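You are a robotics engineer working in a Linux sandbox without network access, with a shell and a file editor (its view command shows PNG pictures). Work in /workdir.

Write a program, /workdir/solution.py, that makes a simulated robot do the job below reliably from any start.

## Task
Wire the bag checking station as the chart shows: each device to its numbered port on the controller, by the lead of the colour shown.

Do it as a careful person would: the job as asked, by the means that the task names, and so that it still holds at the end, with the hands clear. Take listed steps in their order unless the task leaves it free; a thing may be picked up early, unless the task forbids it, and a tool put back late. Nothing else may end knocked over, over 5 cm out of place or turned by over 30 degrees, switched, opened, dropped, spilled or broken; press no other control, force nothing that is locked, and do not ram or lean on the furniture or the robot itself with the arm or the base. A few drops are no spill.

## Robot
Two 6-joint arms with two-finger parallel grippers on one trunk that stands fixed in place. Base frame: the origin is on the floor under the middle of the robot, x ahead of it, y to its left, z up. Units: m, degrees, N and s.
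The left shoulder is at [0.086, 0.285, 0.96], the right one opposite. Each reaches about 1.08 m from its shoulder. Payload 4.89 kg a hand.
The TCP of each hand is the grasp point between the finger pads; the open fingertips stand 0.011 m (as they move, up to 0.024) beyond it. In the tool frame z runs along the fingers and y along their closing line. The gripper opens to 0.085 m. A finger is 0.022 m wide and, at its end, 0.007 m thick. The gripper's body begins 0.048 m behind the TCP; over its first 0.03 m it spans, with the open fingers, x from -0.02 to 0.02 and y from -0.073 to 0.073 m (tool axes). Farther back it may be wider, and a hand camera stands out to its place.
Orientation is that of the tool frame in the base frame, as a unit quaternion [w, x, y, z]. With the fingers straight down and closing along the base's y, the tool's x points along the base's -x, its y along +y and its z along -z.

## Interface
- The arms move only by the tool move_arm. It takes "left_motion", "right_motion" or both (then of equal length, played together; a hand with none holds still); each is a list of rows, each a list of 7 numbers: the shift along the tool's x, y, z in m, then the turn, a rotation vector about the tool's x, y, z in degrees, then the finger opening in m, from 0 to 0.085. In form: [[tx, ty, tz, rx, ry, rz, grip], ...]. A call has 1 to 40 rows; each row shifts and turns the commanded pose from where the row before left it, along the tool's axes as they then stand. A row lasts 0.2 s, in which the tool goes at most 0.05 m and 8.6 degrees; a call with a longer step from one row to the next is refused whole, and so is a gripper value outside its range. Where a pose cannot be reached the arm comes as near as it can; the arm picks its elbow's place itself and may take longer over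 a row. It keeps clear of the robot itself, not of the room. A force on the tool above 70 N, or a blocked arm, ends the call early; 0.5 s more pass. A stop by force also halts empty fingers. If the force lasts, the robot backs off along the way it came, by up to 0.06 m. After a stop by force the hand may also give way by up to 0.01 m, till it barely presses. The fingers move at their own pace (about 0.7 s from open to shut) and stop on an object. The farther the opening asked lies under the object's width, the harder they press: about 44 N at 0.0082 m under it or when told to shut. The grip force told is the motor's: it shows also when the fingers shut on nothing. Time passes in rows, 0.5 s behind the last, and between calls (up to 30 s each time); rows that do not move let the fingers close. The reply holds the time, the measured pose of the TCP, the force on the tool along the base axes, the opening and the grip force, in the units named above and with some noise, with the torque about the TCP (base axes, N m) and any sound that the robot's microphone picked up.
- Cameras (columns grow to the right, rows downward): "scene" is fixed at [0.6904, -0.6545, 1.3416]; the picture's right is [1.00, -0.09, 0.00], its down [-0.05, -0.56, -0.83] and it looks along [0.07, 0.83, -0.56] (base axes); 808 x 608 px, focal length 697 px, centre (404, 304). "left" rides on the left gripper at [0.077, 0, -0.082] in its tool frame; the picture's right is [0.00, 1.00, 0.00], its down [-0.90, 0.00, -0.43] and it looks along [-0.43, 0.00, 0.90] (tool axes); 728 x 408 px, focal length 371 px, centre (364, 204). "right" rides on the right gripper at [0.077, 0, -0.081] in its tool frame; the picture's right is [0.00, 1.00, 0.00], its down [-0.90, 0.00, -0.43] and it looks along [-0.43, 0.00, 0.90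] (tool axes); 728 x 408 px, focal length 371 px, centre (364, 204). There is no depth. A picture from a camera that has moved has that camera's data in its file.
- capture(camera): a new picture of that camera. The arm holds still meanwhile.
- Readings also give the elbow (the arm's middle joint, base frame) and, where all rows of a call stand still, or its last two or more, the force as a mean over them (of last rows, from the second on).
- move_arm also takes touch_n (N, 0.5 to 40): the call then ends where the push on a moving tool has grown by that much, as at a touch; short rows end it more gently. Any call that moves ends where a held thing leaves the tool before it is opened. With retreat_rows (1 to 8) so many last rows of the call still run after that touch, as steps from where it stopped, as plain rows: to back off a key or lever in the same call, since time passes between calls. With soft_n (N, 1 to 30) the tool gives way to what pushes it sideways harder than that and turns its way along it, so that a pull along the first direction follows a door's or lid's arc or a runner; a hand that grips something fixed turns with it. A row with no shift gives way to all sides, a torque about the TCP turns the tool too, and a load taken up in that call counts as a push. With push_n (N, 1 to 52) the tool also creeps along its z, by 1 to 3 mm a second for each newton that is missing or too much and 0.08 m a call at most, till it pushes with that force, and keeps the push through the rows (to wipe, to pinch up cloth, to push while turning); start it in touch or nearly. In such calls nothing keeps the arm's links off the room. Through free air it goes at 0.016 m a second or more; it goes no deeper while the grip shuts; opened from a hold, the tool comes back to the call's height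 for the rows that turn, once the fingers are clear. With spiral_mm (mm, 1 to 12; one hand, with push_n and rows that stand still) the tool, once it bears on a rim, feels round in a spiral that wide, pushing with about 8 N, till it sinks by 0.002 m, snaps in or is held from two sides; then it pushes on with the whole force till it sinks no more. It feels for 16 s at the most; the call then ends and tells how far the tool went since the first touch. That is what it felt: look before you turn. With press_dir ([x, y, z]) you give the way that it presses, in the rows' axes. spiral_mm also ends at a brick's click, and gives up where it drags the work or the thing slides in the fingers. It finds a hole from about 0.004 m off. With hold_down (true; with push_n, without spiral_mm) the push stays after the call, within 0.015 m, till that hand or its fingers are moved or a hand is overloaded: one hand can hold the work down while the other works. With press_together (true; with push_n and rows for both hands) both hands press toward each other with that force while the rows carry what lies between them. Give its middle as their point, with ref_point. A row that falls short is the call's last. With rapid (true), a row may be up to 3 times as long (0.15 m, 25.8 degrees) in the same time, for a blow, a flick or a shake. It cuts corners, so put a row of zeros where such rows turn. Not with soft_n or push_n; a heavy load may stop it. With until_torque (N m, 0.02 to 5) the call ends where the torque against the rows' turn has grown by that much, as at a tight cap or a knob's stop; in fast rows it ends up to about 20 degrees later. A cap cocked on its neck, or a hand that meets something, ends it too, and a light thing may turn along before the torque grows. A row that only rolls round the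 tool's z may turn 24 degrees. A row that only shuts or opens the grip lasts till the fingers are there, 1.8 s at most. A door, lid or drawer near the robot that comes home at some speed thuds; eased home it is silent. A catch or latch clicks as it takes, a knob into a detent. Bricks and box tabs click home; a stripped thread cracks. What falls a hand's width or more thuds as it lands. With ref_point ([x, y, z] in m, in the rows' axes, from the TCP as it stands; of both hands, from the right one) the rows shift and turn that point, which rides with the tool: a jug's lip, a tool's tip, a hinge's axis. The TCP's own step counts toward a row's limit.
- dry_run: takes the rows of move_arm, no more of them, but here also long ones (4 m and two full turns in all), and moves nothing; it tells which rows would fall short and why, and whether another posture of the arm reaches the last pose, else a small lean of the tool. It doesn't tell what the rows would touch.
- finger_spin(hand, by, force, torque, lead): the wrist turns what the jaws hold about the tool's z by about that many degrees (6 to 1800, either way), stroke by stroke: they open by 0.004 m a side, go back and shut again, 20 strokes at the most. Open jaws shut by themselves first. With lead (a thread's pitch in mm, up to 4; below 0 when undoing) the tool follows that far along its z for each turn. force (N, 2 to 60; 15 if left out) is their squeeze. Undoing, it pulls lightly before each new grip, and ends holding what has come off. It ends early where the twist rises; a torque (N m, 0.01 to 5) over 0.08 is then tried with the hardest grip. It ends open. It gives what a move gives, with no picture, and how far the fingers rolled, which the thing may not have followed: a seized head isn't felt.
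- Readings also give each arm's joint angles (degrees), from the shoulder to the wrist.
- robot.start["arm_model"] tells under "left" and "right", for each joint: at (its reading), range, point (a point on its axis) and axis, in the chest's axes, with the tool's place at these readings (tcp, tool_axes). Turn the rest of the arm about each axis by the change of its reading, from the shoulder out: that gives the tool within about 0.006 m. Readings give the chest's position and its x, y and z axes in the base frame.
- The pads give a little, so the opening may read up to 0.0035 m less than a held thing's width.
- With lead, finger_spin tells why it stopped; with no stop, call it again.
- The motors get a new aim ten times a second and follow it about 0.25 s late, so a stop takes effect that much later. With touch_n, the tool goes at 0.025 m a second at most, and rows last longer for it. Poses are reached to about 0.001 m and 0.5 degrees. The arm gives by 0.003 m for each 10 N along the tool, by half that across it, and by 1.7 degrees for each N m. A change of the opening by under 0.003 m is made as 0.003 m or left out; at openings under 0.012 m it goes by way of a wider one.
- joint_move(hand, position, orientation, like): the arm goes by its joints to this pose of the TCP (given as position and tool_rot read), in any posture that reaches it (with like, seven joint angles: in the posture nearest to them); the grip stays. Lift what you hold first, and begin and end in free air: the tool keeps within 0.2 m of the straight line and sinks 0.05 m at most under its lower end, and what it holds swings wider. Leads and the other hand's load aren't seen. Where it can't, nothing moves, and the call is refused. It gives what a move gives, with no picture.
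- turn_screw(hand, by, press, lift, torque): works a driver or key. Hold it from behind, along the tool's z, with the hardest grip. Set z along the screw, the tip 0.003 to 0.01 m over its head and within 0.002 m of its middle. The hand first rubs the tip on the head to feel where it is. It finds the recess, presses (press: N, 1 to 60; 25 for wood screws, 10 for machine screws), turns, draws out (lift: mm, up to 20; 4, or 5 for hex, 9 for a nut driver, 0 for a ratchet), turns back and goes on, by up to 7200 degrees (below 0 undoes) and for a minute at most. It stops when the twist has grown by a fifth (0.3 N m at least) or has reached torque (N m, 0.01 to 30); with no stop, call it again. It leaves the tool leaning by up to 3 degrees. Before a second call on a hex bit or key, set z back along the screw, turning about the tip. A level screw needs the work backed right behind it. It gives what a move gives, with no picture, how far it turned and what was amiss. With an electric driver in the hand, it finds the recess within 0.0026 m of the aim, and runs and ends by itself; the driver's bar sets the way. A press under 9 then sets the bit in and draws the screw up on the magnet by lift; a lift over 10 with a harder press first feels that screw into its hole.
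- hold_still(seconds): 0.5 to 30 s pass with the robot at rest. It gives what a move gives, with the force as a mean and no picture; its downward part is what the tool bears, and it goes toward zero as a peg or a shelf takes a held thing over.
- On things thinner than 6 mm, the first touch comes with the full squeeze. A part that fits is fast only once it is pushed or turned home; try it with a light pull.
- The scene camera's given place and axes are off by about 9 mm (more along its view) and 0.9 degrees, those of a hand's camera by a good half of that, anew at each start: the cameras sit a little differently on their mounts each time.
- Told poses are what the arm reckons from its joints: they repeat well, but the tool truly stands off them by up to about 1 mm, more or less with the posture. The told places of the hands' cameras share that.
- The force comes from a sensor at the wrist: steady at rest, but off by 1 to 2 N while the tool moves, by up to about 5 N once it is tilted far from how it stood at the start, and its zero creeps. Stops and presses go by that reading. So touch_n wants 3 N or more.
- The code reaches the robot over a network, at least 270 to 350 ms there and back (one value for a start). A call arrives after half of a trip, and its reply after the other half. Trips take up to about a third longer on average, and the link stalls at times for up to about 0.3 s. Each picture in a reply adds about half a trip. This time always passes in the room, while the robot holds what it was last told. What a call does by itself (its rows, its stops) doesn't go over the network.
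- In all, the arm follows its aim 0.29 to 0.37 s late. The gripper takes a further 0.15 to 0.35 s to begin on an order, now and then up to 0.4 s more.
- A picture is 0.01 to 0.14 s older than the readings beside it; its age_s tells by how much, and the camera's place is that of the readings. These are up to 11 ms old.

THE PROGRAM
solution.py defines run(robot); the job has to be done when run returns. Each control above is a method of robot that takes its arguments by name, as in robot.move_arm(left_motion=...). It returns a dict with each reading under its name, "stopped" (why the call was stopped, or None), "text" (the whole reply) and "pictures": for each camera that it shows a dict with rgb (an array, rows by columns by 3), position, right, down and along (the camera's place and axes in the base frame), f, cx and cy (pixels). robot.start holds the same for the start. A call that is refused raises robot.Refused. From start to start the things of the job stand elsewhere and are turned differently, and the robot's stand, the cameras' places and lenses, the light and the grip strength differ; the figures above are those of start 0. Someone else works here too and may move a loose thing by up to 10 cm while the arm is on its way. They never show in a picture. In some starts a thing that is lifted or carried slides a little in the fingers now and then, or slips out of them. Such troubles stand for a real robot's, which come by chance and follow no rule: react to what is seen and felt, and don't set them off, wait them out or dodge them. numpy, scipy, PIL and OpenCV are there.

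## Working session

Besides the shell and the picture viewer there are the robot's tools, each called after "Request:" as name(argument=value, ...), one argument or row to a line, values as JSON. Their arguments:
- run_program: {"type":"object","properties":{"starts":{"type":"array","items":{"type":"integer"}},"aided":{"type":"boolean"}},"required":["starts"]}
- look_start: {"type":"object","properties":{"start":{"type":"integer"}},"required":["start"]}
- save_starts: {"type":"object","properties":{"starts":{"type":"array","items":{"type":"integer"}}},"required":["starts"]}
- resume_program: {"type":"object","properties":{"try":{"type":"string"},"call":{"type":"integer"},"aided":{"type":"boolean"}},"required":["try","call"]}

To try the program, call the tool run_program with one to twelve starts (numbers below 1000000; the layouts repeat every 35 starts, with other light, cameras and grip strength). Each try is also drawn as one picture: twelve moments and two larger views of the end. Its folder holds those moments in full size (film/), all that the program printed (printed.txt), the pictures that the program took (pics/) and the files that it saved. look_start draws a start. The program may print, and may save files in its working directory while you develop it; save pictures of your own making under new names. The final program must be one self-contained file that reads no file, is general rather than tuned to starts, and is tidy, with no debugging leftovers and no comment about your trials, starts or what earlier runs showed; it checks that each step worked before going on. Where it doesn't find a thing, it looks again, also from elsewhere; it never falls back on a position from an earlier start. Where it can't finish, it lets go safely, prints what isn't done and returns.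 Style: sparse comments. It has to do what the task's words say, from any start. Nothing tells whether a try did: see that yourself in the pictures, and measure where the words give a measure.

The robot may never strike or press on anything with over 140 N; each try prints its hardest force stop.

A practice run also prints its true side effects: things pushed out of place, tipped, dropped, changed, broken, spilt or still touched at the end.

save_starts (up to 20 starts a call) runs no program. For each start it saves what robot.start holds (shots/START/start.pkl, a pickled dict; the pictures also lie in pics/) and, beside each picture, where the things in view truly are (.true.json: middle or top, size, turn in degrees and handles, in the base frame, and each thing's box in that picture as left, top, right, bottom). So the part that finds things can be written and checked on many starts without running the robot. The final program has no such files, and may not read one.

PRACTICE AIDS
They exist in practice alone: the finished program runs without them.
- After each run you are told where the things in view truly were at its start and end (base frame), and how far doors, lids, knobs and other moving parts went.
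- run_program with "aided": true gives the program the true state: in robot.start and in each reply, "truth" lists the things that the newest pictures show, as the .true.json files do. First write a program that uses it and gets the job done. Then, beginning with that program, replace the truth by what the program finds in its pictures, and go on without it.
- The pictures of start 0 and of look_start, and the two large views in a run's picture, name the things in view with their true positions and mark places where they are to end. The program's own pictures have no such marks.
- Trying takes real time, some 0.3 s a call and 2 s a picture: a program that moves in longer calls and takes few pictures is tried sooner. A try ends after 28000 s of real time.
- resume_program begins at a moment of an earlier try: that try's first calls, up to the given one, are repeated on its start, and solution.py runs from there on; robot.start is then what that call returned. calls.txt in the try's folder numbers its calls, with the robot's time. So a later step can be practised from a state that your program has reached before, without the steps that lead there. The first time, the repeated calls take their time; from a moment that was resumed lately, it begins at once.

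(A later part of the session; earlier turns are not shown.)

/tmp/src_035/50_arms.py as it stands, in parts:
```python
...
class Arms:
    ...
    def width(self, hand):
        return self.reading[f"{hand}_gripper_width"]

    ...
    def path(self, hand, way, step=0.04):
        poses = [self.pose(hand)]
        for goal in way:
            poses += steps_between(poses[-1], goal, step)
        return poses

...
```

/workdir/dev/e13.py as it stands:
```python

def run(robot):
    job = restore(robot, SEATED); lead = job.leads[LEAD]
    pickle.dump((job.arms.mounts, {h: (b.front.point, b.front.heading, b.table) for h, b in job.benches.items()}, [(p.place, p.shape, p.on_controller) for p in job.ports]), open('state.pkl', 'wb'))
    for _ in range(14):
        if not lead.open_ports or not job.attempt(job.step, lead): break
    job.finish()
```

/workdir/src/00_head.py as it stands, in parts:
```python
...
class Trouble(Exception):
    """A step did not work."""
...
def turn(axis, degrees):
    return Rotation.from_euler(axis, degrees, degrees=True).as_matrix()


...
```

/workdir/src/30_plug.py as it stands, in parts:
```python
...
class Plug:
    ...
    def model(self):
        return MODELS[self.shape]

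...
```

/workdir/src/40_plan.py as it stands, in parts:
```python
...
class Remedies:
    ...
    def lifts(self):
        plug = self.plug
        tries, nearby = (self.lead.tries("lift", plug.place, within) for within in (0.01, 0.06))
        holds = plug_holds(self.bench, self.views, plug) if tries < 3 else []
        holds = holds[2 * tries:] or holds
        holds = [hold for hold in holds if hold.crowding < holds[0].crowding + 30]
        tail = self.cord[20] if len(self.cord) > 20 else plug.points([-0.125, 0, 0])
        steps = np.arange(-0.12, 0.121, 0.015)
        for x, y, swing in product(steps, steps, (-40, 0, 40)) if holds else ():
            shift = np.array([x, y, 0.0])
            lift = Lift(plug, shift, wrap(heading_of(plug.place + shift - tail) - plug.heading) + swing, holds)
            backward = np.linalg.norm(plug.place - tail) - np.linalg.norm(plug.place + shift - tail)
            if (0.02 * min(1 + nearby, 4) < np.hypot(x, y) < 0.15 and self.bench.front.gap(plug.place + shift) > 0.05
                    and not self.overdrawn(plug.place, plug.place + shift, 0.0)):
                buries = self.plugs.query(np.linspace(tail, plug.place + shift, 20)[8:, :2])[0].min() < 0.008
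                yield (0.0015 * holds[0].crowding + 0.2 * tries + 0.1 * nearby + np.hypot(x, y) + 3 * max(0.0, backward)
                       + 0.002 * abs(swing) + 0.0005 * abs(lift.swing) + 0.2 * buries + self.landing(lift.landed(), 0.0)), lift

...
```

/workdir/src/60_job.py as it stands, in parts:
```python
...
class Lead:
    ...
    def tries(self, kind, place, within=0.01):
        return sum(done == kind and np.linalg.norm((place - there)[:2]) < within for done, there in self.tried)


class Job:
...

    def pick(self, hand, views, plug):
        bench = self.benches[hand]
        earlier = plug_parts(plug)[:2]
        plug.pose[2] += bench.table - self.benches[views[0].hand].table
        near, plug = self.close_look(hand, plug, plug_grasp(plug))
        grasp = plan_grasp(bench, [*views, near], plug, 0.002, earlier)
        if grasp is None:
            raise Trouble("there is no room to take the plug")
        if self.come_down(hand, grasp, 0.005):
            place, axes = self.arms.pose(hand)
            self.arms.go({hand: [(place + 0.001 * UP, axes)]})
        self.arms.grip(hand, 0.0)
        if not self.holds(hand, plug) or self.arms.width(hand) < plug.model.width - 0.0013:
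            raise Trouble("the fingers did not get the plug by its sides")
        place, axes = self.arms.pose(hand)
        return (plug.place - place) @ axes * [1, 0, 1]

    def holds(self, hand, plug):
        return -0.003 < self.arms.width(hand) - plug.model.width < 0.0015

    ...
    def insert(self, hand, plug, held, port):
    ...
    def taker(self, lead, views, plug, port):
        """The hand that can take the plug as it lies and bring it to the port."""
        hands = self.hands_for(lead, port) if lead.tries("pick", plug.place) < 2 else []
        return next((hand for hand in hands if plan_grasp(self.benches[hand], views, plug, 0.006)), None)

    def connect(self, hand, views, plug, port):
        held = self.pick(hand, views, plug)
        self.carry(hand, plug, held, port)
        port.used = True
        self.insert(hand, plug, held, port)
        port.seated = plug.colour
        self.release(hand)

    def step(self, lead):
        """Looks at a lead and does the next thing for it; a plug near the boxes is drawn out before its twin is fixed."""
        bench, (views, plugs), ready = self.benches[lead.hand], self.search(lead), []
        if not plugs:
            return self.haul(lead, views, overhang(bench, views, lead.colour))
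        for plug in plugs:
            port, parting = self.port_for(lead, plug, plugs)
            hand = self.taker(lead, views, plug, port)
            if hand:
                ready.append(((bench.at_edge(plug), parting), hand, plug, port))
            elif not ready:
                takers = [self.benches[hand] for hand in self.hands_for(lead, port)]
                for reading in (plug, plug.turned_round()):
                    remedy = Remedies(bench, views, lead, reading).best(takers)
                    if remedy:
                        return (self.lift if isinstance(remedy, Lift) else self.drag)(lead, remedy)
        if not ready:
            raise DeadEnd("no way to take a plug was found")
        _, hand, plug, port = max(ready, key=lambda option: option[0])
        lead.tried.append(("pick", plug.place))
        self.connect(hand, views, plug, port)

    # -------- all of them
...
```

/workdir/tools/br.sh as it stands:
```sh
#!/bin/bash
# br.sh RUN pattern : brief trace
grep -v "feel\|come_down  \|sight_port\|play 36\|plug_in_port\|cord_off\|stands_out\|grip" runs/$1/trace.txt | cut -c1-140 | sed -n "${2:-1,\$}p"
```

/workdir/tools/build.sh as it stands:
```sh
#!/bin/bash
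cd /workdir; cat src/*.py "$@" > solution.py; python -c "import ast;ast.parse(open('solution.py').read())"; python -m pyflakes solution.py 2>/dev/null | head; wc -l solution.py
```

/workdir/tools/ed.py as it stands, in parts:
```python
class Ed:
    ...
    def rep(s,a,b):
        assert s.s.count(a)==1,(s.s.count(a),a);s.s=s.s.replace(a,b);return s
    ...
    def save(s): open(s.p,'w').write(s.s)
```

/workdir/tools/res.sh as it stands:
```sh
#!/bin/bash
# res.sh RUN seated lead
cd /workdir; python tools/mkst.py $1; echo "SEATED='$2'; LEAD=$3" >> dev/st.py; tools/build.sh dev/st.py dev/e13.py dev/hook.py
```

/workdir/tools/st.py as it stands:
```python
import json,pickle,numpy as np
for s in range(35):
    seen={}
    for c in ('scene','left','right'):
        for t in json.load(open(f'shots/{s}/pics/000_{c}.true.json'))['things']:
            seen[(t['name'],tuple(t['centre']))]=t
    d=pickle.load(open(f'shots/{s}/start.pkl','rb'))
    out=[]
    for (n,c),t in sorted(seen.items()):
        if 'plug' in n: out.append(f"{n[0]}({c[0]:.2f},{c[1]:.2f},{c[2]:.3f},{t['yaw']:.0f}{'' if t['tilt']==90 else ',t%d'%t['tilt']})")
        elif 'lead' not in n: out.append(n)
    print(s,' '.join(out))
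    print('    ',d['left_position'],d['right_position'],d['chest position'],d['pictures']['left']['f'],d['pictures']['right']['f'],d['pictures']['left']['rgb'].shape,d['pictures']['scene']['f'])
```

```bash
cd /workdir && grep -v "plan_grasp\|feel\|come_down" runs/046*/trace.txt | cut -c1-200
```

```text
  0 STEP green
  6   find_plugs  -> g(0.6744,0.0722,0.7469 h105 p1 r3 f0.79) 
  6 CONNECT right g(0.6744,0.0722,0.7469 h105 p1 r3 f0.79) P(0.0358,0.7763)
  8   look_again  -> g(0.6743,0.0731,0.7468 h104 p3 r-3 f0.88) 
 12   grip right 0.0000 -> None (0.0141, 27.9)
 12   !! pick the fingers did not get the plug by its sides
 13   grip right 0.0261 -> None (0.0261, 0.0)
 14 STEP green
 20   find_plugs  -> g(0.6743,0.0715,0.7468 h104 p2 r-12 f0.78) 
 20 CONNECT right g(0.6743,0.0715,0.7468 h104 p2 r-12 f0.78) P(0.0358,0.7763)
 22   look_again  -> g(0.6740,0.0724,0.7468 h104 p3 r-6 f0.87) 
 26   grip right 0.0000 -> None (0.0141, 28.1)
 26   !! pick the fingers did not get the plug by its sides
 27   grip right 0.0261 -> None (0.0261, 0.0)
 28 STEP green
 34   find_plugs  -> g(0.6733,0.0713,0.7469 h105 p3 r-9 f0.82) 
 34   best  -> L(G(0.673,0.071 h-75 t0 w0.025 c13) swing-28 draw0 -> g(0.7483,0.1013,0.7469 h76 p0 r0 f0.00)) 
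 36   look_again  -> g(0.6738,0.0698,0.7467 h105 p1 r4 f0.89) 
 39   grip right 0.0000 -> None (0.0141, 27.6)
 41   grip right 0.0261 -> None (0.0261, 0.0)
 42 STEP green
 48   find_plugs  -> g(0.7482,0.0919,0.7468 h83 p0 r-5 f0.85) 
 48 CONNECT right g(0.7482,0.0919,0.7468 h83 p0 r-5 f0.85) P(0.0358,0.7763)
 50   look_again  -> g(0.7478,0.0930,0.7468 h82 p2 r-4 f0.87) 
 54   grip right 0.0000 -> None (0.0141, 28.2)
 54   !! pick the fingers did not get the plug by its sides
 55   grip right 0.0261 -> None (0.0261, 0.1)
 56 STEP green
 62   find_plugs  -> g(0.7478,0.0920,0.7468 h83 p3 r-4 f0.81) 
 62 CONNECT right g(0.7478,0.0920,0.7468 h83 p3 r-4 f0.81) P(0.0358,0.7763)
 64   look_again  -> g(0.7476,0.0930,0.7468 h82 p4 r-4 f0.88) 
 68   grip right 0.0000 -> None (0.0141, 27.8)
 68   !! pick the fingers did not get the plug by its sides
 69   grip right 0.0261 -> None (0.0261, 0.2)
 70 STEP green
 76   find_plugs  -> g(0.7480,0.0920,0.7468 h83 p3 r-4 f0.83) 
 76   best  -> L(G(0.748,0.092 h83 t0 w0.025 c14) swing-2 draw0 -> g(0.7630,0.1070,0.7468 h81 p0 r0 f0.00)) 
 78   look_again  -> g(0.7476,0.0923,0.7468 h82 p3 r-4 f0.90) 
 81   grip right 0.0000 -> None (0.0141, 27.7)
 83   grip right 0.0261 -> None (0.0261, 0.0)
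 84 STEP green
 90   find_plugs  -> g(0.7608,0.0977,0.7468 h79 p1 r-6 f0.81) 
 90 CONNECT right g(0.7608,0.0977,0.7468 h79 p1 r-6 f0.81) P(0.0358,0.7763)
 92   look_again  -> g(0.7606,0.0987,0.7467 h79 p3 r-5 f0.86) 
 96   grip right 0.0000 -> None (0.0141, 28.1)
 96   !! pick the fingers did not get the plug by its sides
 97   grip right 0.0261 -> None (0.0261, 0.1)
 98 STEP green
104   find_plugs  -> g(0.7602,0.0974,0.7469 h79 p0 r-5 f0.83) 
104 CONNECT right g(0.7602,0.0974,0.7469 h79 p0 r-5 f0.83) P(0.0358,0.7763)
106   look_again  -> g(0.7599,0.0986,0.7468 h79 p2 r-5 f0.85) 
110   grip right 0.0000 -> None (0.0141, 27.8)
110   !! pick the fingers did not get the plug by its sides
111   grip right 0.0261 -> None (0.0261, 0.1)
112 STEP green
118   find_plugs  -> g(0.7608,0.0970,0.7468 h79 p2 r-6 f0.81) 
118   best  -> L(G(0.761,0.097 h79 t0 w0.025 c13) swing-5 draw0 -> g(0.7908,0.1270,0.7468 h74 p0 r0 f0.00)) 
120   look_again  -> g(0.7606,0.0973,0.7467 h79 p-1 r-4 f0.91) 
123   grip right 0.0000 -> None (0.0141, 27.8)
125   grip right 0.0261 -> None (0.0261, 0.0)
127 STEP green
133   find_plugs  -> g(0.7865,0.1127,0.7468 h71 p0 r-1 f0.78) 
133 CONNECT right g(0.7865,0.1127,0.7468 h71 p0 r-1 f0.78) P(0.0358,0.7763)
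135   look_again  -> g(0.7863,0.1136,0.7468 h70 p3 r-3 f0.82) 
139   grip right 0.0000 -> None (0.0141, 28.1)
139   !! pick the fingers did not get the plug by its sides
140   grip right 0.0261 -> None (0.0261, 0.1)
141 STEP green
147   find_plugs  -> g(0.7865,0.1122,0.7468 h70 p-0 r-1 f0.76) 
147 CONNECT right g(0.7865,0.1122,0.7468 h70 p-0 r-1 f0.76) P(0.0358,0.7763)
149   look_again  -> g(0.7870,0.1144,0.7465 h72 p-2 r2 f0.80) 
153   grip right 0.0000 -> None (0.0141, 27.6)
153   !! pick the fingers did not get the plug by its sides
154   grip right 0.0261 -> None (0.0261, 0.0)
155 STEP green
161   find_plugs  -> g(0.7868,0.1117,0.7468 h71 p-0 r-1 f0.79) 
161   best  -> D(s0.020 G(0.775,0.071 h77 t0 w0.016 c0) swing0 draw0.03 -> g(0.7787,0.0828,0.7468 h72 p0 r0 f0.00)) 
163   cord_offset  -> [-0.0019, 0.0004, 0.0] 
166   grip right 0.0000 -> None (0.0033, 27.7)
168   grip right 0.0153 -> None (0.0153, 0.1)
169 STEP green
175   find_plugs  -> g(0.7828,0.0739,0.7470 h70 p4 r-10 f0.87) 
175 CONNECT right g(0.7828,0.0739,0.7470 h70 p4 r-10 f0.87) P(0.0358,0.7763)
177   look_again  -> g(0.7831,0.0752,0.7468 h69 p0 r-10 f0.99) 
181   grip right 0.0000 -> None (0.0165, 27.9)
183   fit_held  -> g(0.8419,0.0350,0.7752 h0 p0 r-0 f0.98) 
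183   sight_port  -> [0.885, 0.0337, 0.7776] 
186   play 36 [0.8552 0.0346 0.7975] [-3.6, -1.6, -2.7] None 
187   play 36 [0.8583 0.0349 0.7975] [-16.6, -5.4, -0.2] None 
188   play 36 [0.8624 0.0347 0.7976] [-13.3, -2.2, 0.1] snap 
189   grip right 0.0279 -> None (0.0279, 0.2)
192 END t 535.6 cpu 10.2
```

```bash
cd /workdir && python - <<'E'
import sys; sys.path.insert(0,'tools')
from ed import Ed
e=Ed('src/60_job.py')
e.rep("""        if not self.holds(hand, plug) or self.arms.width(hand) < plug.model.width - 0.0013:
            raise Trouble("the fingers did not get the plug by its sides")
""","""        if plug.shape == "square" and 0.013 < self.arms.width(hand) < 0.022 and abs(self.arms.width(hand) - plug.model.width) > 0.0013:
            lead.tried.append(("rolled", plug.place))
            raise Trouble("the plug does not lie flat")
        if not self.holds(hand, plug):
            raise Trouble("the fingers did not get the plug")
""")
e.rep("def pick(self, hand, views, plug):","def pick(self, lead, hand, views, plug):")
e.rep("""    def connect(self, hand, views, plug, port):
        held = self.pick(hand, views, plug)
""","""    def connect(self, lead, hand, views, plug, port):
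        lead.tried.append(("pick", plug.place))
        held = self.pick(lead, hand, views, plug)
""")
e.rep("""        lead.tried.append(("pick", plug.place))
        self.connect(hand, views, plug, port)
""","""        self.connect(lead, hand, views, plug, port)
""")
e.rep("""if lead.tries("pick", plug.place) < 2 else []""","""if lead.tries("pick", plug.place) + lead.tries("rolled", plug.place) < 2 else []""")
e.save()
e=Ed('src/40_plan.py')
e.rep("""        tail = self.cord[20] if""","""        # A rolled plug stays rolled in the fingers; drawn by its cord it is free to turn.
        hardship = 0.2 * tries + 0.1 * nearby + self.lead.tries("rolled", plug.place)
        tail = self.cord[20] if""")
e.rep("0.0015 * holds[0].crowding + 0.2 * tries + 0.1 * nearby + np.hypot","0.0015 * holds[0].crowding + hardship + np.hypot")
e.save()
E
tools/res.sh 041_start201 6 3
```

```text
1907 solution.py
```

Request:
resume_program(
  try="041_start201",
  call=77,
)

```text
start 201: the program ran to its end; ended at 376 s after 95 calls; force stops 0; side effects: none; picture: runs/047_start201/film.png
truly, at the start (base frame, m): blue lead middle [0.665, 0.343, 0.743]; blue plug middle [0.665, 0.206, 0.747], turned -170.0 degrees; blue plug middle [0.713, 0.214, 0.747], turned -170.0 degrees; yellow lead middle [0.712, -0.125, 0.743]; yellow plug middle [0.662, 0.032, 0.747], turned 9.0 degrees; yellow plug middle [0.709, 0.04, 0.747], turned 9.0 degrees; red lead middle [0.774, 0.39, 0.743]; red plug middle [0.764, 0.225, 0.747], turned -175.0 degrees; red plug middle [0.812, 0.229, 0.747], turned -175.0 degrees; green lead middle [0.818, -0.014, 0.743]; green plug middle [0.764, 0.112, 0.747], turned 13.0 degrees; green plug middle [0.811, 0.123, 0.747], turned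 13.0 degrees
truly, at the end (base frame, m): blue lead middle [0.665, 0.343, 0.743]; blue plug middle [0.665, 0.206, 0.747], turned -170.0 degrees; blue plug middle [0.713, 0.214, 0.747], turned -170.0 degrees; yellow lead middle [0.681, -0.131, 0.743]; yellow plug middle [0.66, 0.031, 0.747], turned -2.0 degrees; yellow plug middle [0.704, 0.033, 0.747], turned -5.0 degrees; red lead middle [0.774, 0.39, 0.743]; red plug middle [0.764, 0.225, 0.747], turned -175.0 degrees; red plug middle [0.812, 0.229, 0.747], turned -175.0 degrees; green lead middle [0.764, -0.054, 0.767]; green plug middle [0.872, -0.095, 0.778], turned -90.0 degrees; green plug middle [0.872, 0.035, 0.778], turned -90.0 degrees
green lead: the plug does not lie flat
Not done: the blue lead is not home in the controller's port 1
Not done: the blue lead is not home in its device
Not done: the yellow lead is not home in the controller's port 2
Not done: the yellow lead is not home in its device
Not done: the red lead is not home in the controller's port 3
Not done: the red lead is not home in its device
Not done: the green lead is not home in the controller's port 4
Not done: the green lead is not home in its device
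```

```bash
cd /workdir && grep -v "plan_grasp\|feel\|come_down" runs/047*/trace.txt | cut -c1-200;  tools/br.sh 026_start85 | sed -n 1,45p | cut -c1-170
```

```text
  0 STEP green
  6   find_plugs  -> g(0.6745,0.0722,0.7469 h105 p2 r2 f0.79) 
  6 CONNECT green right g(0.6745,0.0722,0.7469 h105 p2 r2 f0.79) P(0.0358,0.7763)
  8   look_again  -> g(0.6744,0.0735,0.7467 h104 p3 r-4 f0.89) 
 12   grip right 0.0000 -> None (0.0141, 27.9)
 12   !! pick the plug does not lie flat
 13   grip right 0.0261 -> None (0.0261, 0.1)
 14 STEP green
 20   find_plugs  -> g(0.6745,0.0719,0.7468 h104 p2 r-12 f0.79) 
 20   best  -> D(s0.100 G(0.713,-0.046 h-75 t0 w0.016 c0) swing0 draw0.03 -> g(0.6838,0.0434,0.7468 h107 p0 r0 f0.00)) 
 22   cord_offset  -> [-0.0029, -0.0008, -0.0] 
 25   grip right 0.0000 -> None (0.0027, 28.0)
 27   grip right 0.0147 -> None (0.0147, 0.1)
 28 STEP green
 34   find_plugs  -> g(0.6825,0.0389,0.7468 h105 p1 r3 f0.78) 
 34   best  -> D(s0.040 G(0.704,-0.023 h-68 t0 w0.016 c0) swing-15 draw0.05 -> g(0.6860,-0.0110,0.7468 h91 p0 r0 f0.00)) 
 36   cord_offset  -> [-0.0005, -0.0002, -0.0] 
 39   grip right 0.0000 -> None (0.0033, 27.8)
 41   grip right 0.0153 -> None (0.0153, 0.1)
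 42 STEP green
 48   find_plugs  -> g(0.6864,-0.0003,0.7511 h113 p0 r22 f0.70) 
 48   best  -> D(s0.070 G(0.727,-0.088 h-70 t0 w0.016 c0) swing-30 draw0.09 -> g(0.6781,-0.0899,0.7511 h84 p0 r0 f0.00)) 
 50   cord_offset  -> [-0.0014, -0.0005, -0.0] 
 53   grip right 0.0000 -> None (0.0027, 27.6)
 55   grip right 0.0147 -> None (0.0147, 0.3)
 56 STEP green
 62   find_plugs  -> g(0.6359,-0.0986,0.7469 h168 p-1 r3 f0.91) 
 62   best  -> L(G(0.636,-0.099 h-12 t0 w0.025 c2) swing-73 draw0 -> g(0.7409,-0.0236,0.7469 h95 p0 r0 f0.00)) 
 64   look_again  -> g(0.6369,-0.0982,0.7469 h169 p-0 r0 f0.89) 
 67   grip right 0.0000 -> None (0.0159, 28.0)
 69   grip right 0.0279 -> None (0.0279, 0.2)
 70 STEP green
 76   find_plugs  -> g(0.7409,-0.0210,0.7501 h111 p-3 r-11 f0.89) 
 76 CONNECT green right g(0.7409,-0.0210,0.7501 h111 p-3 r-11 f0.89) P(0.0358,0.7763)
 78   look_again  -> g(0.7406,-0.0200,0.7498 h109 p-11 r-10 f0.98) 
 81   grip right 0.0000 -> None (0.0159, 28.0)
 83   fit_held  -> g(0.8441,0.0348,0.7747 h0 p-14 r0 f0.97) 
 83   sight_port  -> [0.885, 0.0336, 0.7777] 
 86   play 36 [0.8503 0.0347 0.7923] [-6.1, -2.8, 0.5] None 
 87   play 36 [0.8544 0.0349 0.7924] [-15.7, -3.4, 2.8] None 
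 88   play 36 [0.8551 0.0351 0.7924] [-21.8, -3.6, 1.5] None 
 89   play spiral [0.8549 0.0346 0.7909] [-2.5, 3.8, -1.8] None 
 90   play 36 [0.855  0.0349 0.7911] [-13.3, -1.7, -0.1] None 
 91   play 36 [0.8595 0.0348 0.7911] [-8.0, -0.3, -0.6] snap 
 92   grip right 0.0279 -> None (0.0279, 0.1)
 95 END t 376.1 cpu 7.2
 33   touch_table  -> None 0.7396657985169115
 43   touch_table  -> None 0.7392657985169115
 43 LEADS [(1, 'blue', 'P(0.1854,0.7769) P(0.3155,0.7769)'), (2, 'yellow', 'P(0.1354,0.7769) P(-0.2351,0.7769)'), (3, 'red', 'P(0.0853,0.776
 43   find_plugs  -> b(0.7112,0.1636,0.7466 h-93 p-4 r4 f0.93) b(0.6637,0.1903,0.7466 h-91 p-2 r-1 f0.91) 
 43   find_plugs  -> y(0.6778,-0.0170,0.7462 h109 p-4 r0 f0.92) y(0.7213,-0.0028,0.7463 h108 p-6 r-0 f0.90) 
 43   find_plugs  -> r(0.7911,0.2219,0.7466 h-59 p-3 r-0 f0.94) r(0.8061,0.2405,0.7466 h-69 p1 r0 f0.93) 
 43   find_plugs  -> g(0.8510,0.0862,0.7463 h65 p-2 r-2 f0.92) g(0.8111,0.1215,0.7463 h61 p-6 r-5 f0.89) 
 43 STEP green
 49   find_plugs  -> g(0.8511,0.0861,0.7463 h65 p-1 r-2 f0.96) g(0.8111,0.1215,0.7463 h62 p-4 r-3 f0.92) 
 49   plan_grasp  -> None 
 49   plan_grasp  -> None 
 49   best  -> D(s0.020 G(0.839,0.053 h62 t30 w0.016 c0) swing-15 draw0.07 -> g(0.8094,0.0299,0.7463 h51 p0 r0 f0.00)) 
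 57 STEP green
 63   find_plugs  -> g(0.8149,0.0710,0.7462 h81 p2 r-5 f0.92) g(0.8077,0.1113,0.7462 h66 p-2 r-4 f0.91) 
 63   plan_grasp  -> G(0.818,0.069 h81 t20 w0.028 c0) 
 63   plan_grasp  -> G(0.807,0.109 h66 t20 w0.032 c0) 
 63 CONNECT right g(0.8149,0.0710,0.7462 h81 p2 r-5 f0.92) P(-0.0948,0.7771)
 65   look_again  -> g(0.8147,0.0714,0.7459 h80 p-1 r-1 f0.96) 
 65   plan_grasp  -> None 
 65   !! pick there is no room to take the plug
 66 STEP green
 72   find_plugs  -> g(0.8076,0.1113,0.7462 h65 p-4 r-4 f0.92) g(0.8148,0.0709,0.7462 h81 p1 r-5 f0.90) 
 72   plan_grasp  -> G(0.817,0.068 h81 t20 w0.028 c0) 
 72   plan_grasp  -> G(0.807,0.110 h65 t20 w0.032 c0) 
 72 CONNECT right g(0.8148,0.0709,0.7462 h81 p1 r-5 f0.90) P(-0.0948,0.7771)
 74   look_again  -> g(0.8145,0.0717,0.7460 h81 p-2 r-0 f0.96) 
 74   plan_grasp  -> None 
 74   !! pick there is no room to take the plug
 75 STEP green
 81   find_plugs  -> g(0.8078,0.1114,0.7462 h66 p-4 r-4 f0.92) g(0.8149,0.0711,0.7462 h81 p1 r-5 f0.92) 
 81   best  -> D(s0.020 G(0.809,0.027 h76 t0 w0.016 c0) swing-90 draw0.09 -> g(0.7256,0.0823,0.7462 h-9 p0 r0 f0.00)) 
 89 STEP green
 95   find_plugs  -> g(0.7959,0.1179,0.7462 h46 p-1 r8 f0.74) g(0.7114,0.1558,0.7572 h87 p-0 r-0 f0.66) 
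 95   plan_grasp  -> G(0.794,0.116 h46 t20 w0.032 c0) 
 95   plan_grasp  -> None 
 95   plan_grasp  -> None 
 95 CONNECT right g(0.7959,0.1179,0.7462 h46 p-1 r8 f0.74) P(-0.0948,0.7771)
 97   look_again  -> g(0.7971,0.1176,0.7462 h44 p2 r4 f0.87) 
 97   plan_grasp  -> G(0.796,0.116 h44 t20 w0.032 c0) 
103   fit_held  -> g(0.8494,-0.0945,0.7731 h0 p18 r0 f0.85) 
103   !! insert the arm has no room for its way
107 STEP green
113   find_plugs  -> g(0.6792,0.1383,0.7463 h111 p-2 r-7 f0.91) g(0.7885,-0.0918,0.7463 h-34 p-4 r1 f0.86) 
113   plan_grasp  -> G(0.787,-0.091 h-34 t20 w0.032 c0) 
113   plan_grasp  -> G(0.677,0.135 h111 t20 w0.028 c1) 
```

```bash
cd /workdir && cat tools/mkst.py; sed -n 1,6p dev/st.py | cut -c1-200; tail -22 dev/st.py | cut -c1-200; tools/res.sh 026_start85 '' 3; grep -n "" runs/026_start85/calls.txt | sed -n 86,100p | cut -c1-100
```

```text
import pickle,numpy as np,sys
d='/workdir/runs/'+sys.argv[1]
M,B,P=pickle.load(open(d+'/state.pkl','rb'))
l=lambda x: x.tolist() if isinstance(x,(np.ndarray,np.generic)) else x
s=({h:l(m) for h,m in M.items()},{h:[l(x) for x in b] for h,b in B.items()},[[l(x) for x in p] for p in P])
log=pickle.load(open(d+'/log.pkl','rb'))
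open('/workdir/dev/st.py','w').write('\nSTATE='+repr(s)+'\nARM='+repr({k:log[0][2][k] for k in ('arm_model','chest position','chest axes')})+'''
_L=Linkage.__init__
Linkage.__init__=lambda s,st,h:_L(s,ARM,h)
def restore(robot, seated=''):
    job = Job(robot); A = job.arms
    M, B, P = STATE
    A.mounts.update({h: np.array(m) for h, m in M.items()}); job.ports += [Port(np.array(p[0]), *p[1:]) for p in P]
    job.benches = {h: Bench(Front(np.array(b[0]), b[1]), b[2], job.ports, job.linkages[h]) for h, b in B.items()}
    p = job.ports
    job.leads = [Lead('blue', 1, [p[2], p[1]], 'left'), Lead('yellow', 2, [p[3], p[7]], 'right'), Lead('red', 3, [p[4], p[0]], 'left'), Lead('green', 4, [p[5], p[6]], 'right')]
    for lead in job.leads:
        for port in lead.ports:
            if str(p.index(port)) in seated: port.seated = lead.colour; port.used = True
    for h in HANDS: A.openings[h] = 0.0 if A.reading[h + '_gripper_force'] > 10 else min(0.085, A.width(h))
    return job
''')

STATE=({'left': [-0.0030001074257248778, 0.0029056545529115214, 0.007492837214353492, 0.004379687393748493, -0.0012423313258056294, 0.00454011841961137], 'right': [5.1211230979898045e-05, 0.0021838125
ARM={'arm_model': {'left': {'at': [-0.96, 4.75, 0.0, 93.95, 98.64, 89.9, -0.91], 'range': [[-170.0, 170.0], [-95.0, 112.0], [0.0, 0.0], [2.0, 164.0], [-66.0, 273.0], [-170.0, 170.0], [-175.0, 175.0]],
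_L=Linkage.__init__
Linkage.__init__=lambda s,st,h:_L(s,ARM,h)
def restore(robot, seated=''):

STATE=({'left': [-0.0030001074257248778, 0.0029056545529115214, 0.007492837214353492, 0.004379687393748493, -0.0012423313258056294, 0.00454011841961137], 'right': [5.1211230979898045e-05, 0.0021838125
ARM={'arm_model': {'left': {'at': [-0.96, 4.75, 0.0, 93.95, 98.64, 89.9, -0.91], 'range': [[-170.0, 170.0], [-95.0, 112.0], [0.0, 0.0], [2.0, 164.0], [-66.0, 273.0], [-170.0, 170.0], [-175.0, 175.0]],
_L=Linkage.__init__
Linkage.__init__=lambda s,st,h:_L(s,ARM,h)
def restore(robot, seated=''):
    job = Job(robot); A = job.arms
    M, B, P = STATE
    A.mounts.update({h: np.array(m) for h, m in M.items()}); job.ports += [Port(np.array(p[0]), *p[1:]) for p in P]
    job.benches = {h: Bench(Front(np.array(b[0]), b[1]), b[2], job.ports, job.linkages[h]) for h, b in B.items()}
    p = job.ports
    job.leads = [Lead('blue', 1, [p[2], p[1]], 'left'), Lead('yellow', 2, [p[3], p[7]], 'right'), Lead('red', 3, [p[4], p[0]], 'left'), Lead('green', 4, [p[5], p[6]], 'right')]
    for lead in job.leads:
        for port in lead.ports:
            if str(p.index(port)) in seated: port.seated = lead.colour; port.used = True
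    for h in HANDS: A.openings[h] = 0.0 if A.reading[h + '_gripper_force'] > 10 else min(0.085, A.width(h))
    return job
SEATED='6'; LEAD=3
1907 solution.py
86:86 149.2 s move_arm
87:87 157.2 s move_arm
88:88 159.0 s move_arm
89:89 161.0 s move_arm
90:90 163.3 s move_arm
91:91 163.6 s capture
92:92 165.7 s move_arm
93:93 166.0 s capture
94:94 168.3 s move_arm
95:95 168.6 s capture
96:96 172.8 s move_arm
97:97 173.1 s capture
98:98 175.2 s move_arm
99:99 178.0 s move_arm
100:100 179.2 s move_arm
```

Request:
resume_program(
  try="026_start85",
  call=89,
)

```text
start 85: the program ran to its end; ended at 341 s after 85 calls; force stops 0; side effects: none; picture: runs/048_start85/film.png
truly, at the start (base frame, m): blue lead middle [0.708, 0.307, 0.745]; blue plug middle [0.664, 0.188, 0.747], turned 179.0 degrees; blue plug middle [0.711, 0.161, 0.747], turned 176.0 degrees; yellow lead middle [0.753, -0.165, 0.743]; yellow plug middle [0.677, -0.018, 0.747], turned 18.0 degrees; yellow plug middle [0.72, -0.003, 0.747], turned 19.0 degrees; red lead middle [0.726, 0.376, 0.743]; red plug middle [0.792, 0.221, 0.747], turned -150.0 degrees; red plug middle [0.807, 0.24, 0.747], turned -159.0 degrees; green lead middle [0.768, -0.014, 0.744]; green plug middle [0.811, 0.122, 0.747], turned -27.0 degrees; green plug middle [0.85, 0.087, 0.747], turned -24.0 degrees
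truly, at the end (base frame, m): blue lead middle [0.708, 0.307, 0.745]; blue plug middle [0.664, 0.188, 0.747], turned 179.0 degrees; blue plug middle [0.711, 0.162, 0.747], turned 176.0 degrees; yellow lead middle [0.749, -0.186, 0.743]; yellow plug middle [0.647, -0.053, 0.747], turned 32.0 degrees; yellow plug middle [0.674, -0.047, 0.747], turned 44.0 degrees; red lead middle [0.726, 0.376, 0.743]; red plug middle [0.792, 0.222, 0.747], turned -150.0 degrees; red plug middle [0.807, 0.24, 0.747], turned -159.0 degrees; green lead middle [0.743, -0.031, 0.759]; green plug middle [0.872, -0.095, 0.778], turned 90.0 degrees; green plug middle [0.872, 0.035, 0.778], turned 90.0 degrees; cracked wheel middle [0.771, -0.64, 0.824], turned -90.0 degrees
green lead: the plug does not lie flat
Not done: the blue lead is not home in the controller's port 1
Not done: the blue lead is not home in its device
Not done: the yellow lead is not home in the controller's port 2
Not done: the yellow lead is not home in its device
Not done: the red lead is not home in the controller's port 3
Not done: the red lead is not home in its device
Not done: the green lead is not home in the controller's port 4
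Not done: the green lead is not home in its device
```

```bash
cd /workdir && grep -v "plan_grasp\|feel\|come_down\|play 36.*None" runs/048*/trace.txt | cut -c1-200
```

```text
  0 STEP green
  6   find_plugs  -> g(0.7115,0.1557,0.7572 h87 p6 r-1 f0.68) g(0.7954,0.1180,0.7462 h45 p3 r7 f0.57) 
  6 CONNECT green right g(0.7954,0.1180,0.7462 h45 p3 r7 f0.57) P(-0.0948,0.7771)
  8   look_again  -> g(0.7970,0.1172,0.7462 h44 p4 r3 f0.86) 
 12   grip right 0.0000 -> None (0.0139, 26.6)
 12   !! pick the plug does not lie flat
 13   grip right 0.0259 -> None (0.0261, 0.0)
 14 STEP green
 20   find_plugs  -> g(0.7966,0.1174,0.7462 h45 p-2 r9 f0.76) g(0.7116,0.1557,0.7573 h86 p1 r-1 f0.64) 
 20   best  -> D(s0.020 G(0.767,0.087 h51 t0 w0.016 c0) swing0 draw0.03 -> g(0.7757,0.0959,0.7462 h45 p0 r0 f0.00)) 
 22   cord_offset  -> [-0.0, 0.0, 0.0] 
 25   grip right 0.0000 -> None (0.0032, 27.6)
 27   grip right 0.0152 -> None (0.0151, 0.0)
 28 STEP green
 34   find_plugs  -> g(0.6841,0.1481,0.7463 h107 p-1 r-5 f0.91) g(0.7768,0.0992,0.7464 h52 p5 r-3 f0.85) 
 34 CONNECT green right g(0.7768,0.0992,0.7464 h52 p5 r-3 f0.85) P(-0.0948,0.7771)
 36   look_again  -> g(0.7774,0.1001,0.7462 h52 p2 r0 f0.99) 
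 40   grip right 0.0000 -> None (0.0159, 27.1)
 42   fit_held  -> g(0.8404,-0.0954,0.7779 h0 p0 r-0 f0.92) 
 42   sight_port  -> [0.886, -0.0949, 0.7776] 
 46   play 36 [ 0.8644 -0.0947  0.7968] [-14.2, -0.1, -0.1] snap 
 47   grip right 0.0279 -> None (0.0281, 0.1)
 48 STEP green
 54   find_plugs  -> g(0.6877,0.1420,0.7463 h123 p1 r-3 f0.94) 
 54   best  -> D(s0.020 G(0.713,0.106 h-55 t0 w0.016 c0) swing-60 draw0.05 -> g(0.6667,0.0966,0.7463 h63 p0 r0 f0.00)) 
 56   cord_offset  -> [-0.0016, -0.0011, -0.0] 
 59   grip right 0.0000 -> None (0.0032, 26.7)
 61   grip right 0.0152 -> None (0.0151, 0.3)
 62 STEP green
 68   find_plugs  -> g(0.6262,0.0876,0.7463 h145 p0 r-3 f0.92) 
 68 CONNECT green right g(0.6262,0.0876,0.7463 h145 p0 r-3 f0.92) P(0.0352,0.7769)
 70   look_again  -> g(0.6251,0.0877,0.7462 h146 p-1 r2 f1.00) 
 74   grip right 0.0000 -> None (0.0165, 26.7)
 76   fit_held  -> g(0.8442,0.0353,0.7768 h0 p0 r1 f0.92) 
 76   sight_port  -> [0.8859, 0.0353, 0.7772] 
 81   play 36 [0.8625 0.0346 0.7975] [-16.5, 0.2, 0.7] snap 
 82   grip right 0.0279 -> None (0.0281, 0.1)
 85 END t 340.7 cpu 5.0
```

```bash
cd /workdir && cp -r src /tmp/src_048 && cat src/10_view.py src/15_colour.py src/20_station.py
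```

```text
# ---------------------------------------------------------------- cameras

class View:
    """A picture of a hand camera; its place follows that camera's mount correction."""

    def __init__(self, picture, hand, mounts, tool, opening):
        self.rgb = np.ascontiguousarray(picture["rgb"])
        self.hand, self.mounts, self.tool, self.opening = hand, mounts, tool, opening
        self.told_place = np.array(picture["position"], float)
        axes = np.array([picture["right"], picture["down"], picture["along"]], float).T
        self.told_axes = Rotation.from_matrix(axes).as_matrix()
        self.lens = np.array([[picture["f"], 0, picture["cx"] - 0.5],
                              [0, picture["f"], picture["cy"] - 0.5], [0, 0, 1]])
        self.grey = cv2.cvtColor(self.rgb, cv2.COLOR_RGB2GRAY)
        self.kept = {}

    def pose(self, mount=None):
        mount = self.mounts[self.hand] if mount is None else mount
        return (self.told_place + self.told_axes @ mount[:3],
                self.told_axes @ cv2.Rodrigues(mount[3:].copy())[0])

    def pixels(self, points):
        place, axes = self.pose()
        local = (np.asarray(points) - place) @ axes @ self.lens.T
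        return local[..., :2] / np.maximum(local[..., 2:], 1e-4)

    def rays(self, pixels, mount=None):
        place, axes = self.pose(mount)
        pixels = np.asarray(pixels, float)
        flat = (pixels - self.lens[:2, 2]) / self.lens[0, 0]
        rays = np.concatenate([flat, np.ones_like(flat[..., :1])], -1) @ axes.T
        return place, rays / np.linalg.norm(rays, axis=-1, keepdims=True)

    def on_plane(self, pixels, point, normal):
        place, rays = self.rays(pixels)
        return place + rays * ((point - place) @ normal / (rays @ normal))[..., None]

    def flatten(self, image, corner, column_step, row_step, size):
        """The image as it falls on a plane grid."""
        place, axes = self.pose()
        grid = self.lens @ axes.T @ np.array([column_step, row_step, corner - place]).T
        return cv2.warpPerspective(image, grid, size, flags=cv2.INTER_LINEAR | cv2.WARP_INVERSE_MAP)

    def clear(self):
        """1 where the hand's own fingers cannot be in the picture."""
        if "clear" not in self.kept:
            mask = np.ones(self.grey.shape, np.uint8)
            place, axes = self.tool
            for part in finger_parts(self.opening, 0.003):
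                hull = cv2.convexHull(np.clip(self.pixels(place + part @ axes.T), -3e3, 3e3).astype(np.int32))
                cv2.fillConvexPoly(mask, hull, 0)
            mask[:2] = mask[-2:] = mask[:, :2] = mask[:, -2:] = 0
            self.kept["clear"] = mask
        return self.kept["clear"]


def fingertip(opening):
    """How far the fingertips stand beyond the TCP."""
    return np.sqrt(0.0575 ** 2 - (opening / 2 - 0.0055) ** 2) - 0.0329


def box_corners(xs, ys, zs):
    return np.array([[x, y, z] for x in xs for y in ys for z in zs])


def finger_parts(opening, margin=0.0):
    """Convex pieces of both fingers and their links, in tool axes."""
    tip, half, m = fingertip(opening), opening / 2, margin

    def cut(x, inner, outer, z):
        return box_corners((-x - m, x + m), (inner - m, outer + m), (z,))

    knuckle = cut(0.014, half, half + 0.031, tip - 0.047)
    root = cut(0.011, half, half + 0.015, tip - 0.034)
    pieces = [np.vstack([cut(0.011, half, half + 0.007, tip + m), root]),
              np.vstack([root, knuckle]),
              np.vstack([cut(0.0195, half, half + 0.014, tip - 0.039), cut(0.0195, 0.007, 0.02, -0.075)]),
              np.vstack([knuckle, cut(0.014, 0.045, 0.068, -0.068 - 0.2 * opening)])]
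    return pieces + [piece * [1, -1, 1] for piece in pieces]


def meet(places, rays, owner, count):
    """For each owner, the point nearest to all of its rays."""
    across = np.eye(3) - rays[:, :, None] * rays[:, None, :]
    left, right = np.zeros((count, 3, 3)), np.zeros((count, 3))
    np.add.at(left, owner, across)
    np.add.at(right, owner, np.einsum("nij,nj->ni", across, places))
    return np.linalg.solve(left + 1e-9 * np.eye(3), right[..., None])[..., 0]


def peak(score):
    """The highest value of a score map and its place to a fraction of a cell."""
    row, column = np.unravel_index(np.argmax(score), score.shape)
    if not (0 < row < score.shape[0] - 1 and 0 < column < score.shape[1] - 1):
        return -1.0, np.array([column, row], float)

    def shift(a, b, c):
        return 0.5 * (a - c) / min(a - 2 * b + c, -1e-9)

    return float(score[row, column]), np.array([column + shift(*score[row, column - 1:column + 2]),
                                                row + shift(*score[row - 1:row + 2, column])])


# ---------------------------------------------------------------- colours

HUES = {"red": 3.0, "yellow": 49.0, "green": 125.0, "blue": 219.0}
CHROMA = {"red": (1.0, -0.5, -0.5), "yellow": (0.5, 0.5, -1.0), "green": (-0.5, 1.0, -0.5), "blue": (-1.0, 0.0, 1.0)}


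def usual_grey(view):
    if "usual grey" not in view.kept:
        some = cv2.GaussianBlur(view.rgb.astype(np.float32), (0, 0), 0.6)[::4, ::4].reshape(-1, 3)
        view.kept["usual grey"] = np.maximum(np.median(some[some.sum(1) >= np.percentile(some.sum(1), 55)], 0), 1)
    return view.kept["usual grey"]


def balanced(view):
    """The picture with its colour cast taken out, the usual grey at 1."""
    if "balanced" not in view.kept:
        view.kept["balanced"] = cv2.GaussianBlur(view.rgb.astype(np.float32), (0, 0), 0.6) / usual_grey(view)
    return view.kept["balanced"]


def chroma(view, colour):
    if ("chroma", colour) not in view.kept:
        view.kept["chroma", colour] = balanced(view) @ np.float32(CHROMA[colour])
    return view.kept["chroma", colour]


def colour_mask(view, colour):
    if ("mask", colour) not in view.kept:
        hue, saturation, value = cv2.split(cv2.cvtColor(balanced(view), cv2.COLOR_RGB2HSV))
        near = np.abs(wrap(hue - HUES[colour])) < (20 if colour in ("red", "yellow") else 28)
        view.kept["mask", colour] = (near & (saturation > 0.3) & (saturation * value > 0.13)).astype(np.uint8)
    return view.kept["mask", colour]


# ---------------------------------------------------------------- the station

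@dataclass
class Front:
    """The upright plane of the boxes' fronts; heading points into the boxes."""
    point: np.ndarray
    heading: float

    @property
    def inward(self):
        return toward(self.heading)

    @property
    def rightward(self):
        return toward(self.heading - 90)

    def gap(self, points):
        return (self.point - points) @ self.inward

    def along(self, points):
        return (points - self.point) @ self.rightward

    def at(self, along, z):
        return self.point * [1, 1, 0] + np.multiply.outer(along, self.rightward) + np.multiply.outer(z, UP)


class Strip:
    """A part of the front plane, drawn as seen from straight ahead."""

    def __init__(self, front, middle, half_width, half_height, cell):
        self.cell, self.right = cell, front.rightward
        self.size = (2 * round(half_width / cell) + 1, 2 * round(half_height / cell) + 1)
        self.corner = middle - (self.right * (self.size[0] // 2) - UP * (self.size[1] // 2)) * cell

    def draw(self, view, image=None):
        image = view.grey.astype(np.float32) if image is None else image
        return view.flatten(image, self.corner, self.right * self.cell, -UP * self.cell, self.size)

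    def point(self, cells):
        cells = np.asarray(cells, float) * self.cell
        return self.corner + cells[..., :1] * self.right - cells[..., 1:] * UP


def stereo_points(first, second):
    sift = cv2.SIFT_create(contrastThreshold=0.015)
    found = [sift.detectAndCompute(cv2.normalize(v.grey, None, 0, 255, cv2.NORM_MINMAX), v.clear())
             for v in (first, second)]
    if min(len(keys) for keys, _ in found) < 2:
        return np.zeros((0, 3))
    (place_a, rays_a), (place_b, rays_b) = [v.rays([k.pt for k in keys])
                                            for v, (keys, _) in zip((first, second), found)]
    normals = np.cross(rays_a, place_b - place_a)
    normals /= np.linalg.norm(normals, axis=1, keepdims=True)
    allowed = (np.abs(normals @ rays_b.T) < 0.012).astype(np.uint8)
    pairs = np.array([(m[0].queryIdx, m[0].trainIdx)
                      for m in cv2.BFMatcher().knnMatch(found[0][1], found[1][1], 2, allowed)
                      if len(m) == 2 and m[0].distance < 0.75 * m[1].distance], int).reshape(-1, 2)
    count = len(pairs)
    points = meet(np.repeat([place_a, place_b], count, 0), np.vstack([rays_a[pairs[:, 0]], rays_b[pairs[:, 1]]]),
                  np.tile(np.arange(count), 2), count)
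    depth = np.einsum("ni,ni->n", points - place_a, rays_a[pairs[:, 0]])
    return points[(depth > 0.1) & (depth < 0.8)]


def upright_plane(points):
    """The upright plane before the robot that carries the widest spread of marks."""
    best, front = 0, None
    for heading in np.arange(-30.0, 30.1, 0.5):
        depth, along = points @ toward(heading), points @ toward(heading - 90)
        for distance in np.unique(np.round(depth / 0.003)) * 0.003:
            on = np.abs(depth - distance) < 0.006
            if on.sum() > best:
                low, high = np.percentile(points[on, 2], (15, 85))
                cells = {(round(a / 0.01), round(z / 0.012)) for a, z in zip(along[on], points[on, 2])}
                score = len(cells) * min(1.0, (high - low) / 0.02) ** 2
                if score > best:
                    middle = np.median(points[on], 0)
                    best, front = score, Front(middle + toward(heading) * (np.median(depth[on]) - middle @ toward(heading)), heading)
    if best < 15:
        raise Trouble("the fronts of the boxes were not found")
    return front


def follow_marks(views, front, reach):
    """Corners on the front plane, each with its pixel in every view that shows it."""
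    strip, half = Strip(front, front.point, 0.55, 0.055, 0.0005), 14
    search = round(reach / strip.cell)
    drawn = [cv2.GaussianBlur(strip.draw(v), (0, 0), 1.0) for v in views]
    valid = [cv2.erode(strip.draw(v, v.clear()), np.ones((2 * half + 1,) * 2), borderValue=0) for v in views]
    grid = strip.point(np.stack(np.meshgrid(np.arange(strip.size[0]), np.arange(strip.size[1])), -1))
    nearness = [ok / np.linalg.norm(grid - v.pose()[0], axis=-1) for v, ok in zip(views, valid)]
    nearest, tracks = np.argmax(nearness, 0), []
    for k, image in enumerate(drawn):
        corners = cv2.goodFeaturesToTrack(image, 40, 0.08, 14, mask=valid[k] * (nearest == k), blockSize=9)
        for x, y in ([] if corners is None else corners[:, 0].astype(int)):
            patch = image[y - half:y + half + 1, x - half:x + half + 1]
            track = [(k, views[k].pixels(strip.point((x, y))))]
            for j, other in enumerate(drawn):
                if j == k or not valid[j][y, x]:
                    continue
                left, top = max(0, x - half - search), max(0, y - half - search)
                area = other[top:y + half + search + 1, left:x + half + search + 1]
                score, place = peak(cv2.matchTemplate(area, patch, cv2.TM_CCOEFF_NORMED))
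                if score > 0.85:
                    track.append((j, views[j].pixels(strip.point(place + (left + half, top + half)))))
            if len(track) >= 3:
                tracks.append(track)
    return tracks


def adjust_mount(views, tracks):
    """The mount correction that makes the rays of each mark meet, and the marks."""
    owner = np.array([k for k, track in enumerate(tracks) for _ in track])
    shown = np.array([j for track in tracks for j, _ in track])
    pixels = np.array([p for track in tracks for _, p in track])

    def misses(mount):
        places, rays = np.zeros((2, len(owner), 3))
        for j, view in enumerate(views):
            places[shown == j], rays[shown == j] = view.rays(pixels[shown == j], mount)
        points = meet(places, rays, owner, len(tracks))
        seen = points[owner] - places
        return np.cross(seen / np.linalg.norm(seen, axis=1, keepdims=True), rays) * views[0].lens[0, 0], points

    mount, good = views[0].mounts[views[0].hand], np.ones(len(tracks), bool)
    for limit in (3.0, 1.5, 1.2):
        mount = least_squares(lambda m: np.r_[misses(m)[0][good[owner]].ravel(), m[:3] / 0.005, m[3:] / 0.01],
                              mount, loss="soft_l1", f_scale=0.5, x_scale=0.01).x
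        miss, points = misses(mount)
        worst = np.zeros(len(tracks))
        np.maximum.at(worst, owner, np.linalg.norm(miss, axis=1))
        good = worst < max(limit, np.median(worst))
    return mount, points[good]


def calibrate(views, front):
    """Corrects one camera's mount; gives the front plane as this camera sees it."""
    for reach in (0.012, 0.004):
        tracks = follow_marks(views, front, reach)
        if len(tracks) < 15:
            raise Trouble("too few marks on the boxes to set the camera by")
        views[0].mounts[views[0].hand], points = adjust_mount(views, tracks)
        along, gap = front.along(points), front.gap(points)
        line = least_squares(lambda c: c[0] + c[1] * along - gap, [np.median(gap), 0.0],
                             loss="cauchy", f_scale=0.0005).x
        front = Front(front.point - line[0] * front.inward, front.heading - np.degrees(line[1]))
    return front


@dataclass(eq=False)
class Port:
    place: np.ndarray
    shape: str
    on_controller: bool
    seated: str = ""
    used: bool = False
    home: bool = False


def port_pattern(shape, on_controller, cell):
    """A dark hole with a thin light rim, on a dark or a light face."""
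    fine = cell / 4
    across, down = (4 * (2 * round(half / cell) + 1) for half in ((0.011, 0.0085) if shape == "square" else (0.008, 0.008)))
    x, y = np.meshgrid((np.arange(across) - (across - 1) / 2) * fine, (np.arange(down) - (down - 1) / 2) * fine)
    outside = np.maximum(np.abs(x) - 0.0065, np.abs(y) - 0.0045) if shape == "square" else np.hypot(x, y) - 0.0032
    hole, rim, face = (0.0, 1.0, 0.1) if on_controller else (0.0, 0.8, 1.0)
    pattern = np.select([outside < 0, outside < 0.0007], [hole, rim], face).astype(np.float32)
    return cv2.resize(cv2.GaussianBlur(pattern, (0, 0), 0.0006 / fine), None, fx=0.25, fy=0.25, interpolation=cv2.INTER_AREA)


def port_scores(views, strip, shape, on_controller):
    """How well a port fits at each cell of the strip, over the views that show that cell."""
    pattern = port_pattern(shape, on_controller, strip.cell)
    rows, columns = (n // 2 for n in pattern.shape)
    total, weights = np.zeros((2, strip.size[1], strip.size[0]), np.float32)
    for view in views:
        image = cv2.copyMakeBorder(strip.draw(view), rows, rows, columns, columns, cv2.BORDER_REPLICATE)
        weight = cv2.erode(strip.draw(view, view.clear()), np.ones(pattern.shape), borderValue=0)
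        total += weight * cv2.matchTemplate(image, pattern, cv2.TM_CCOEFF_NORMED)
        weights += weight
    return total / np.maximum(weights, min(2, len(views)))


def find_ports(views, front):
    """The ports of the one row that runs along the boxes, from left to right."""
    strip = Strip(front, front.point, 0.55, 0.045, 0.0005)
    found = []
    for shape in ("square", "round"):
        for on_controller in (True, False):
            score = port_scores(views, strip, shape, on_controller)
            tops = (score == cv2.dilate(score, np.ones((21, 21)))) & (score > (0.5 if on_controller else 0.8))
            for row, column in zip(*np.nonzero(tops)):
                place = strip.point(peak(score[row - 2:row + 3, column - 2:column + 3])[1] + (column - 2, row - 2))
                found.append((score[row, column], Port(place, shape, on_controller)))
    found.sort(key=lambda item: -item[0])
    rows = [[item for item in found if abs(item[1].place[2] - port.place[2]) < 0.0025] for _, port in found]
    ports = []
    for _, port in max(rows, key=lambda row: sum(score ** 4 for score, _ in row), default=[]):
        if all(np.linalg.norm(port.place - other.place) > 0.025 for other in ports):
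            ports.append(port)
    return sorted(ports, key=lambda port: front.along(port.place))


def merged(rows, front):
    ports = []
    for port in (port for row in rows for port in row):
        if all(np.linalg.norm(port.place - other.place) > 0.025 for other in ports):
            ports.append(port)
    return sorted(ports, key=lambda port: front.along(port.place))


def sight_port(view, front, port):
    """Where the port shows between the fingers; else where the survey had it."""
    surveyed = front.at(front.along(port.place), port.place[2])
    pattern = port_pattern(port.shape, port.on_controller, 0.00025)[8:-8, 10:-10]
    strip = Strip(front, surveyed, *(np.array(pattern.shape[::-1]) // 2 * 0.00025 + 0.005), 0.00025)
    score, cell = peak(cv2.matchTemplate(strip.draw(view), pattern, cv2.TM_CCOEFF_NORMED))
    return strip.point(cell + np.array(pattern.shape[::-1]) // 2) if score > 0.45 else surveyed
```

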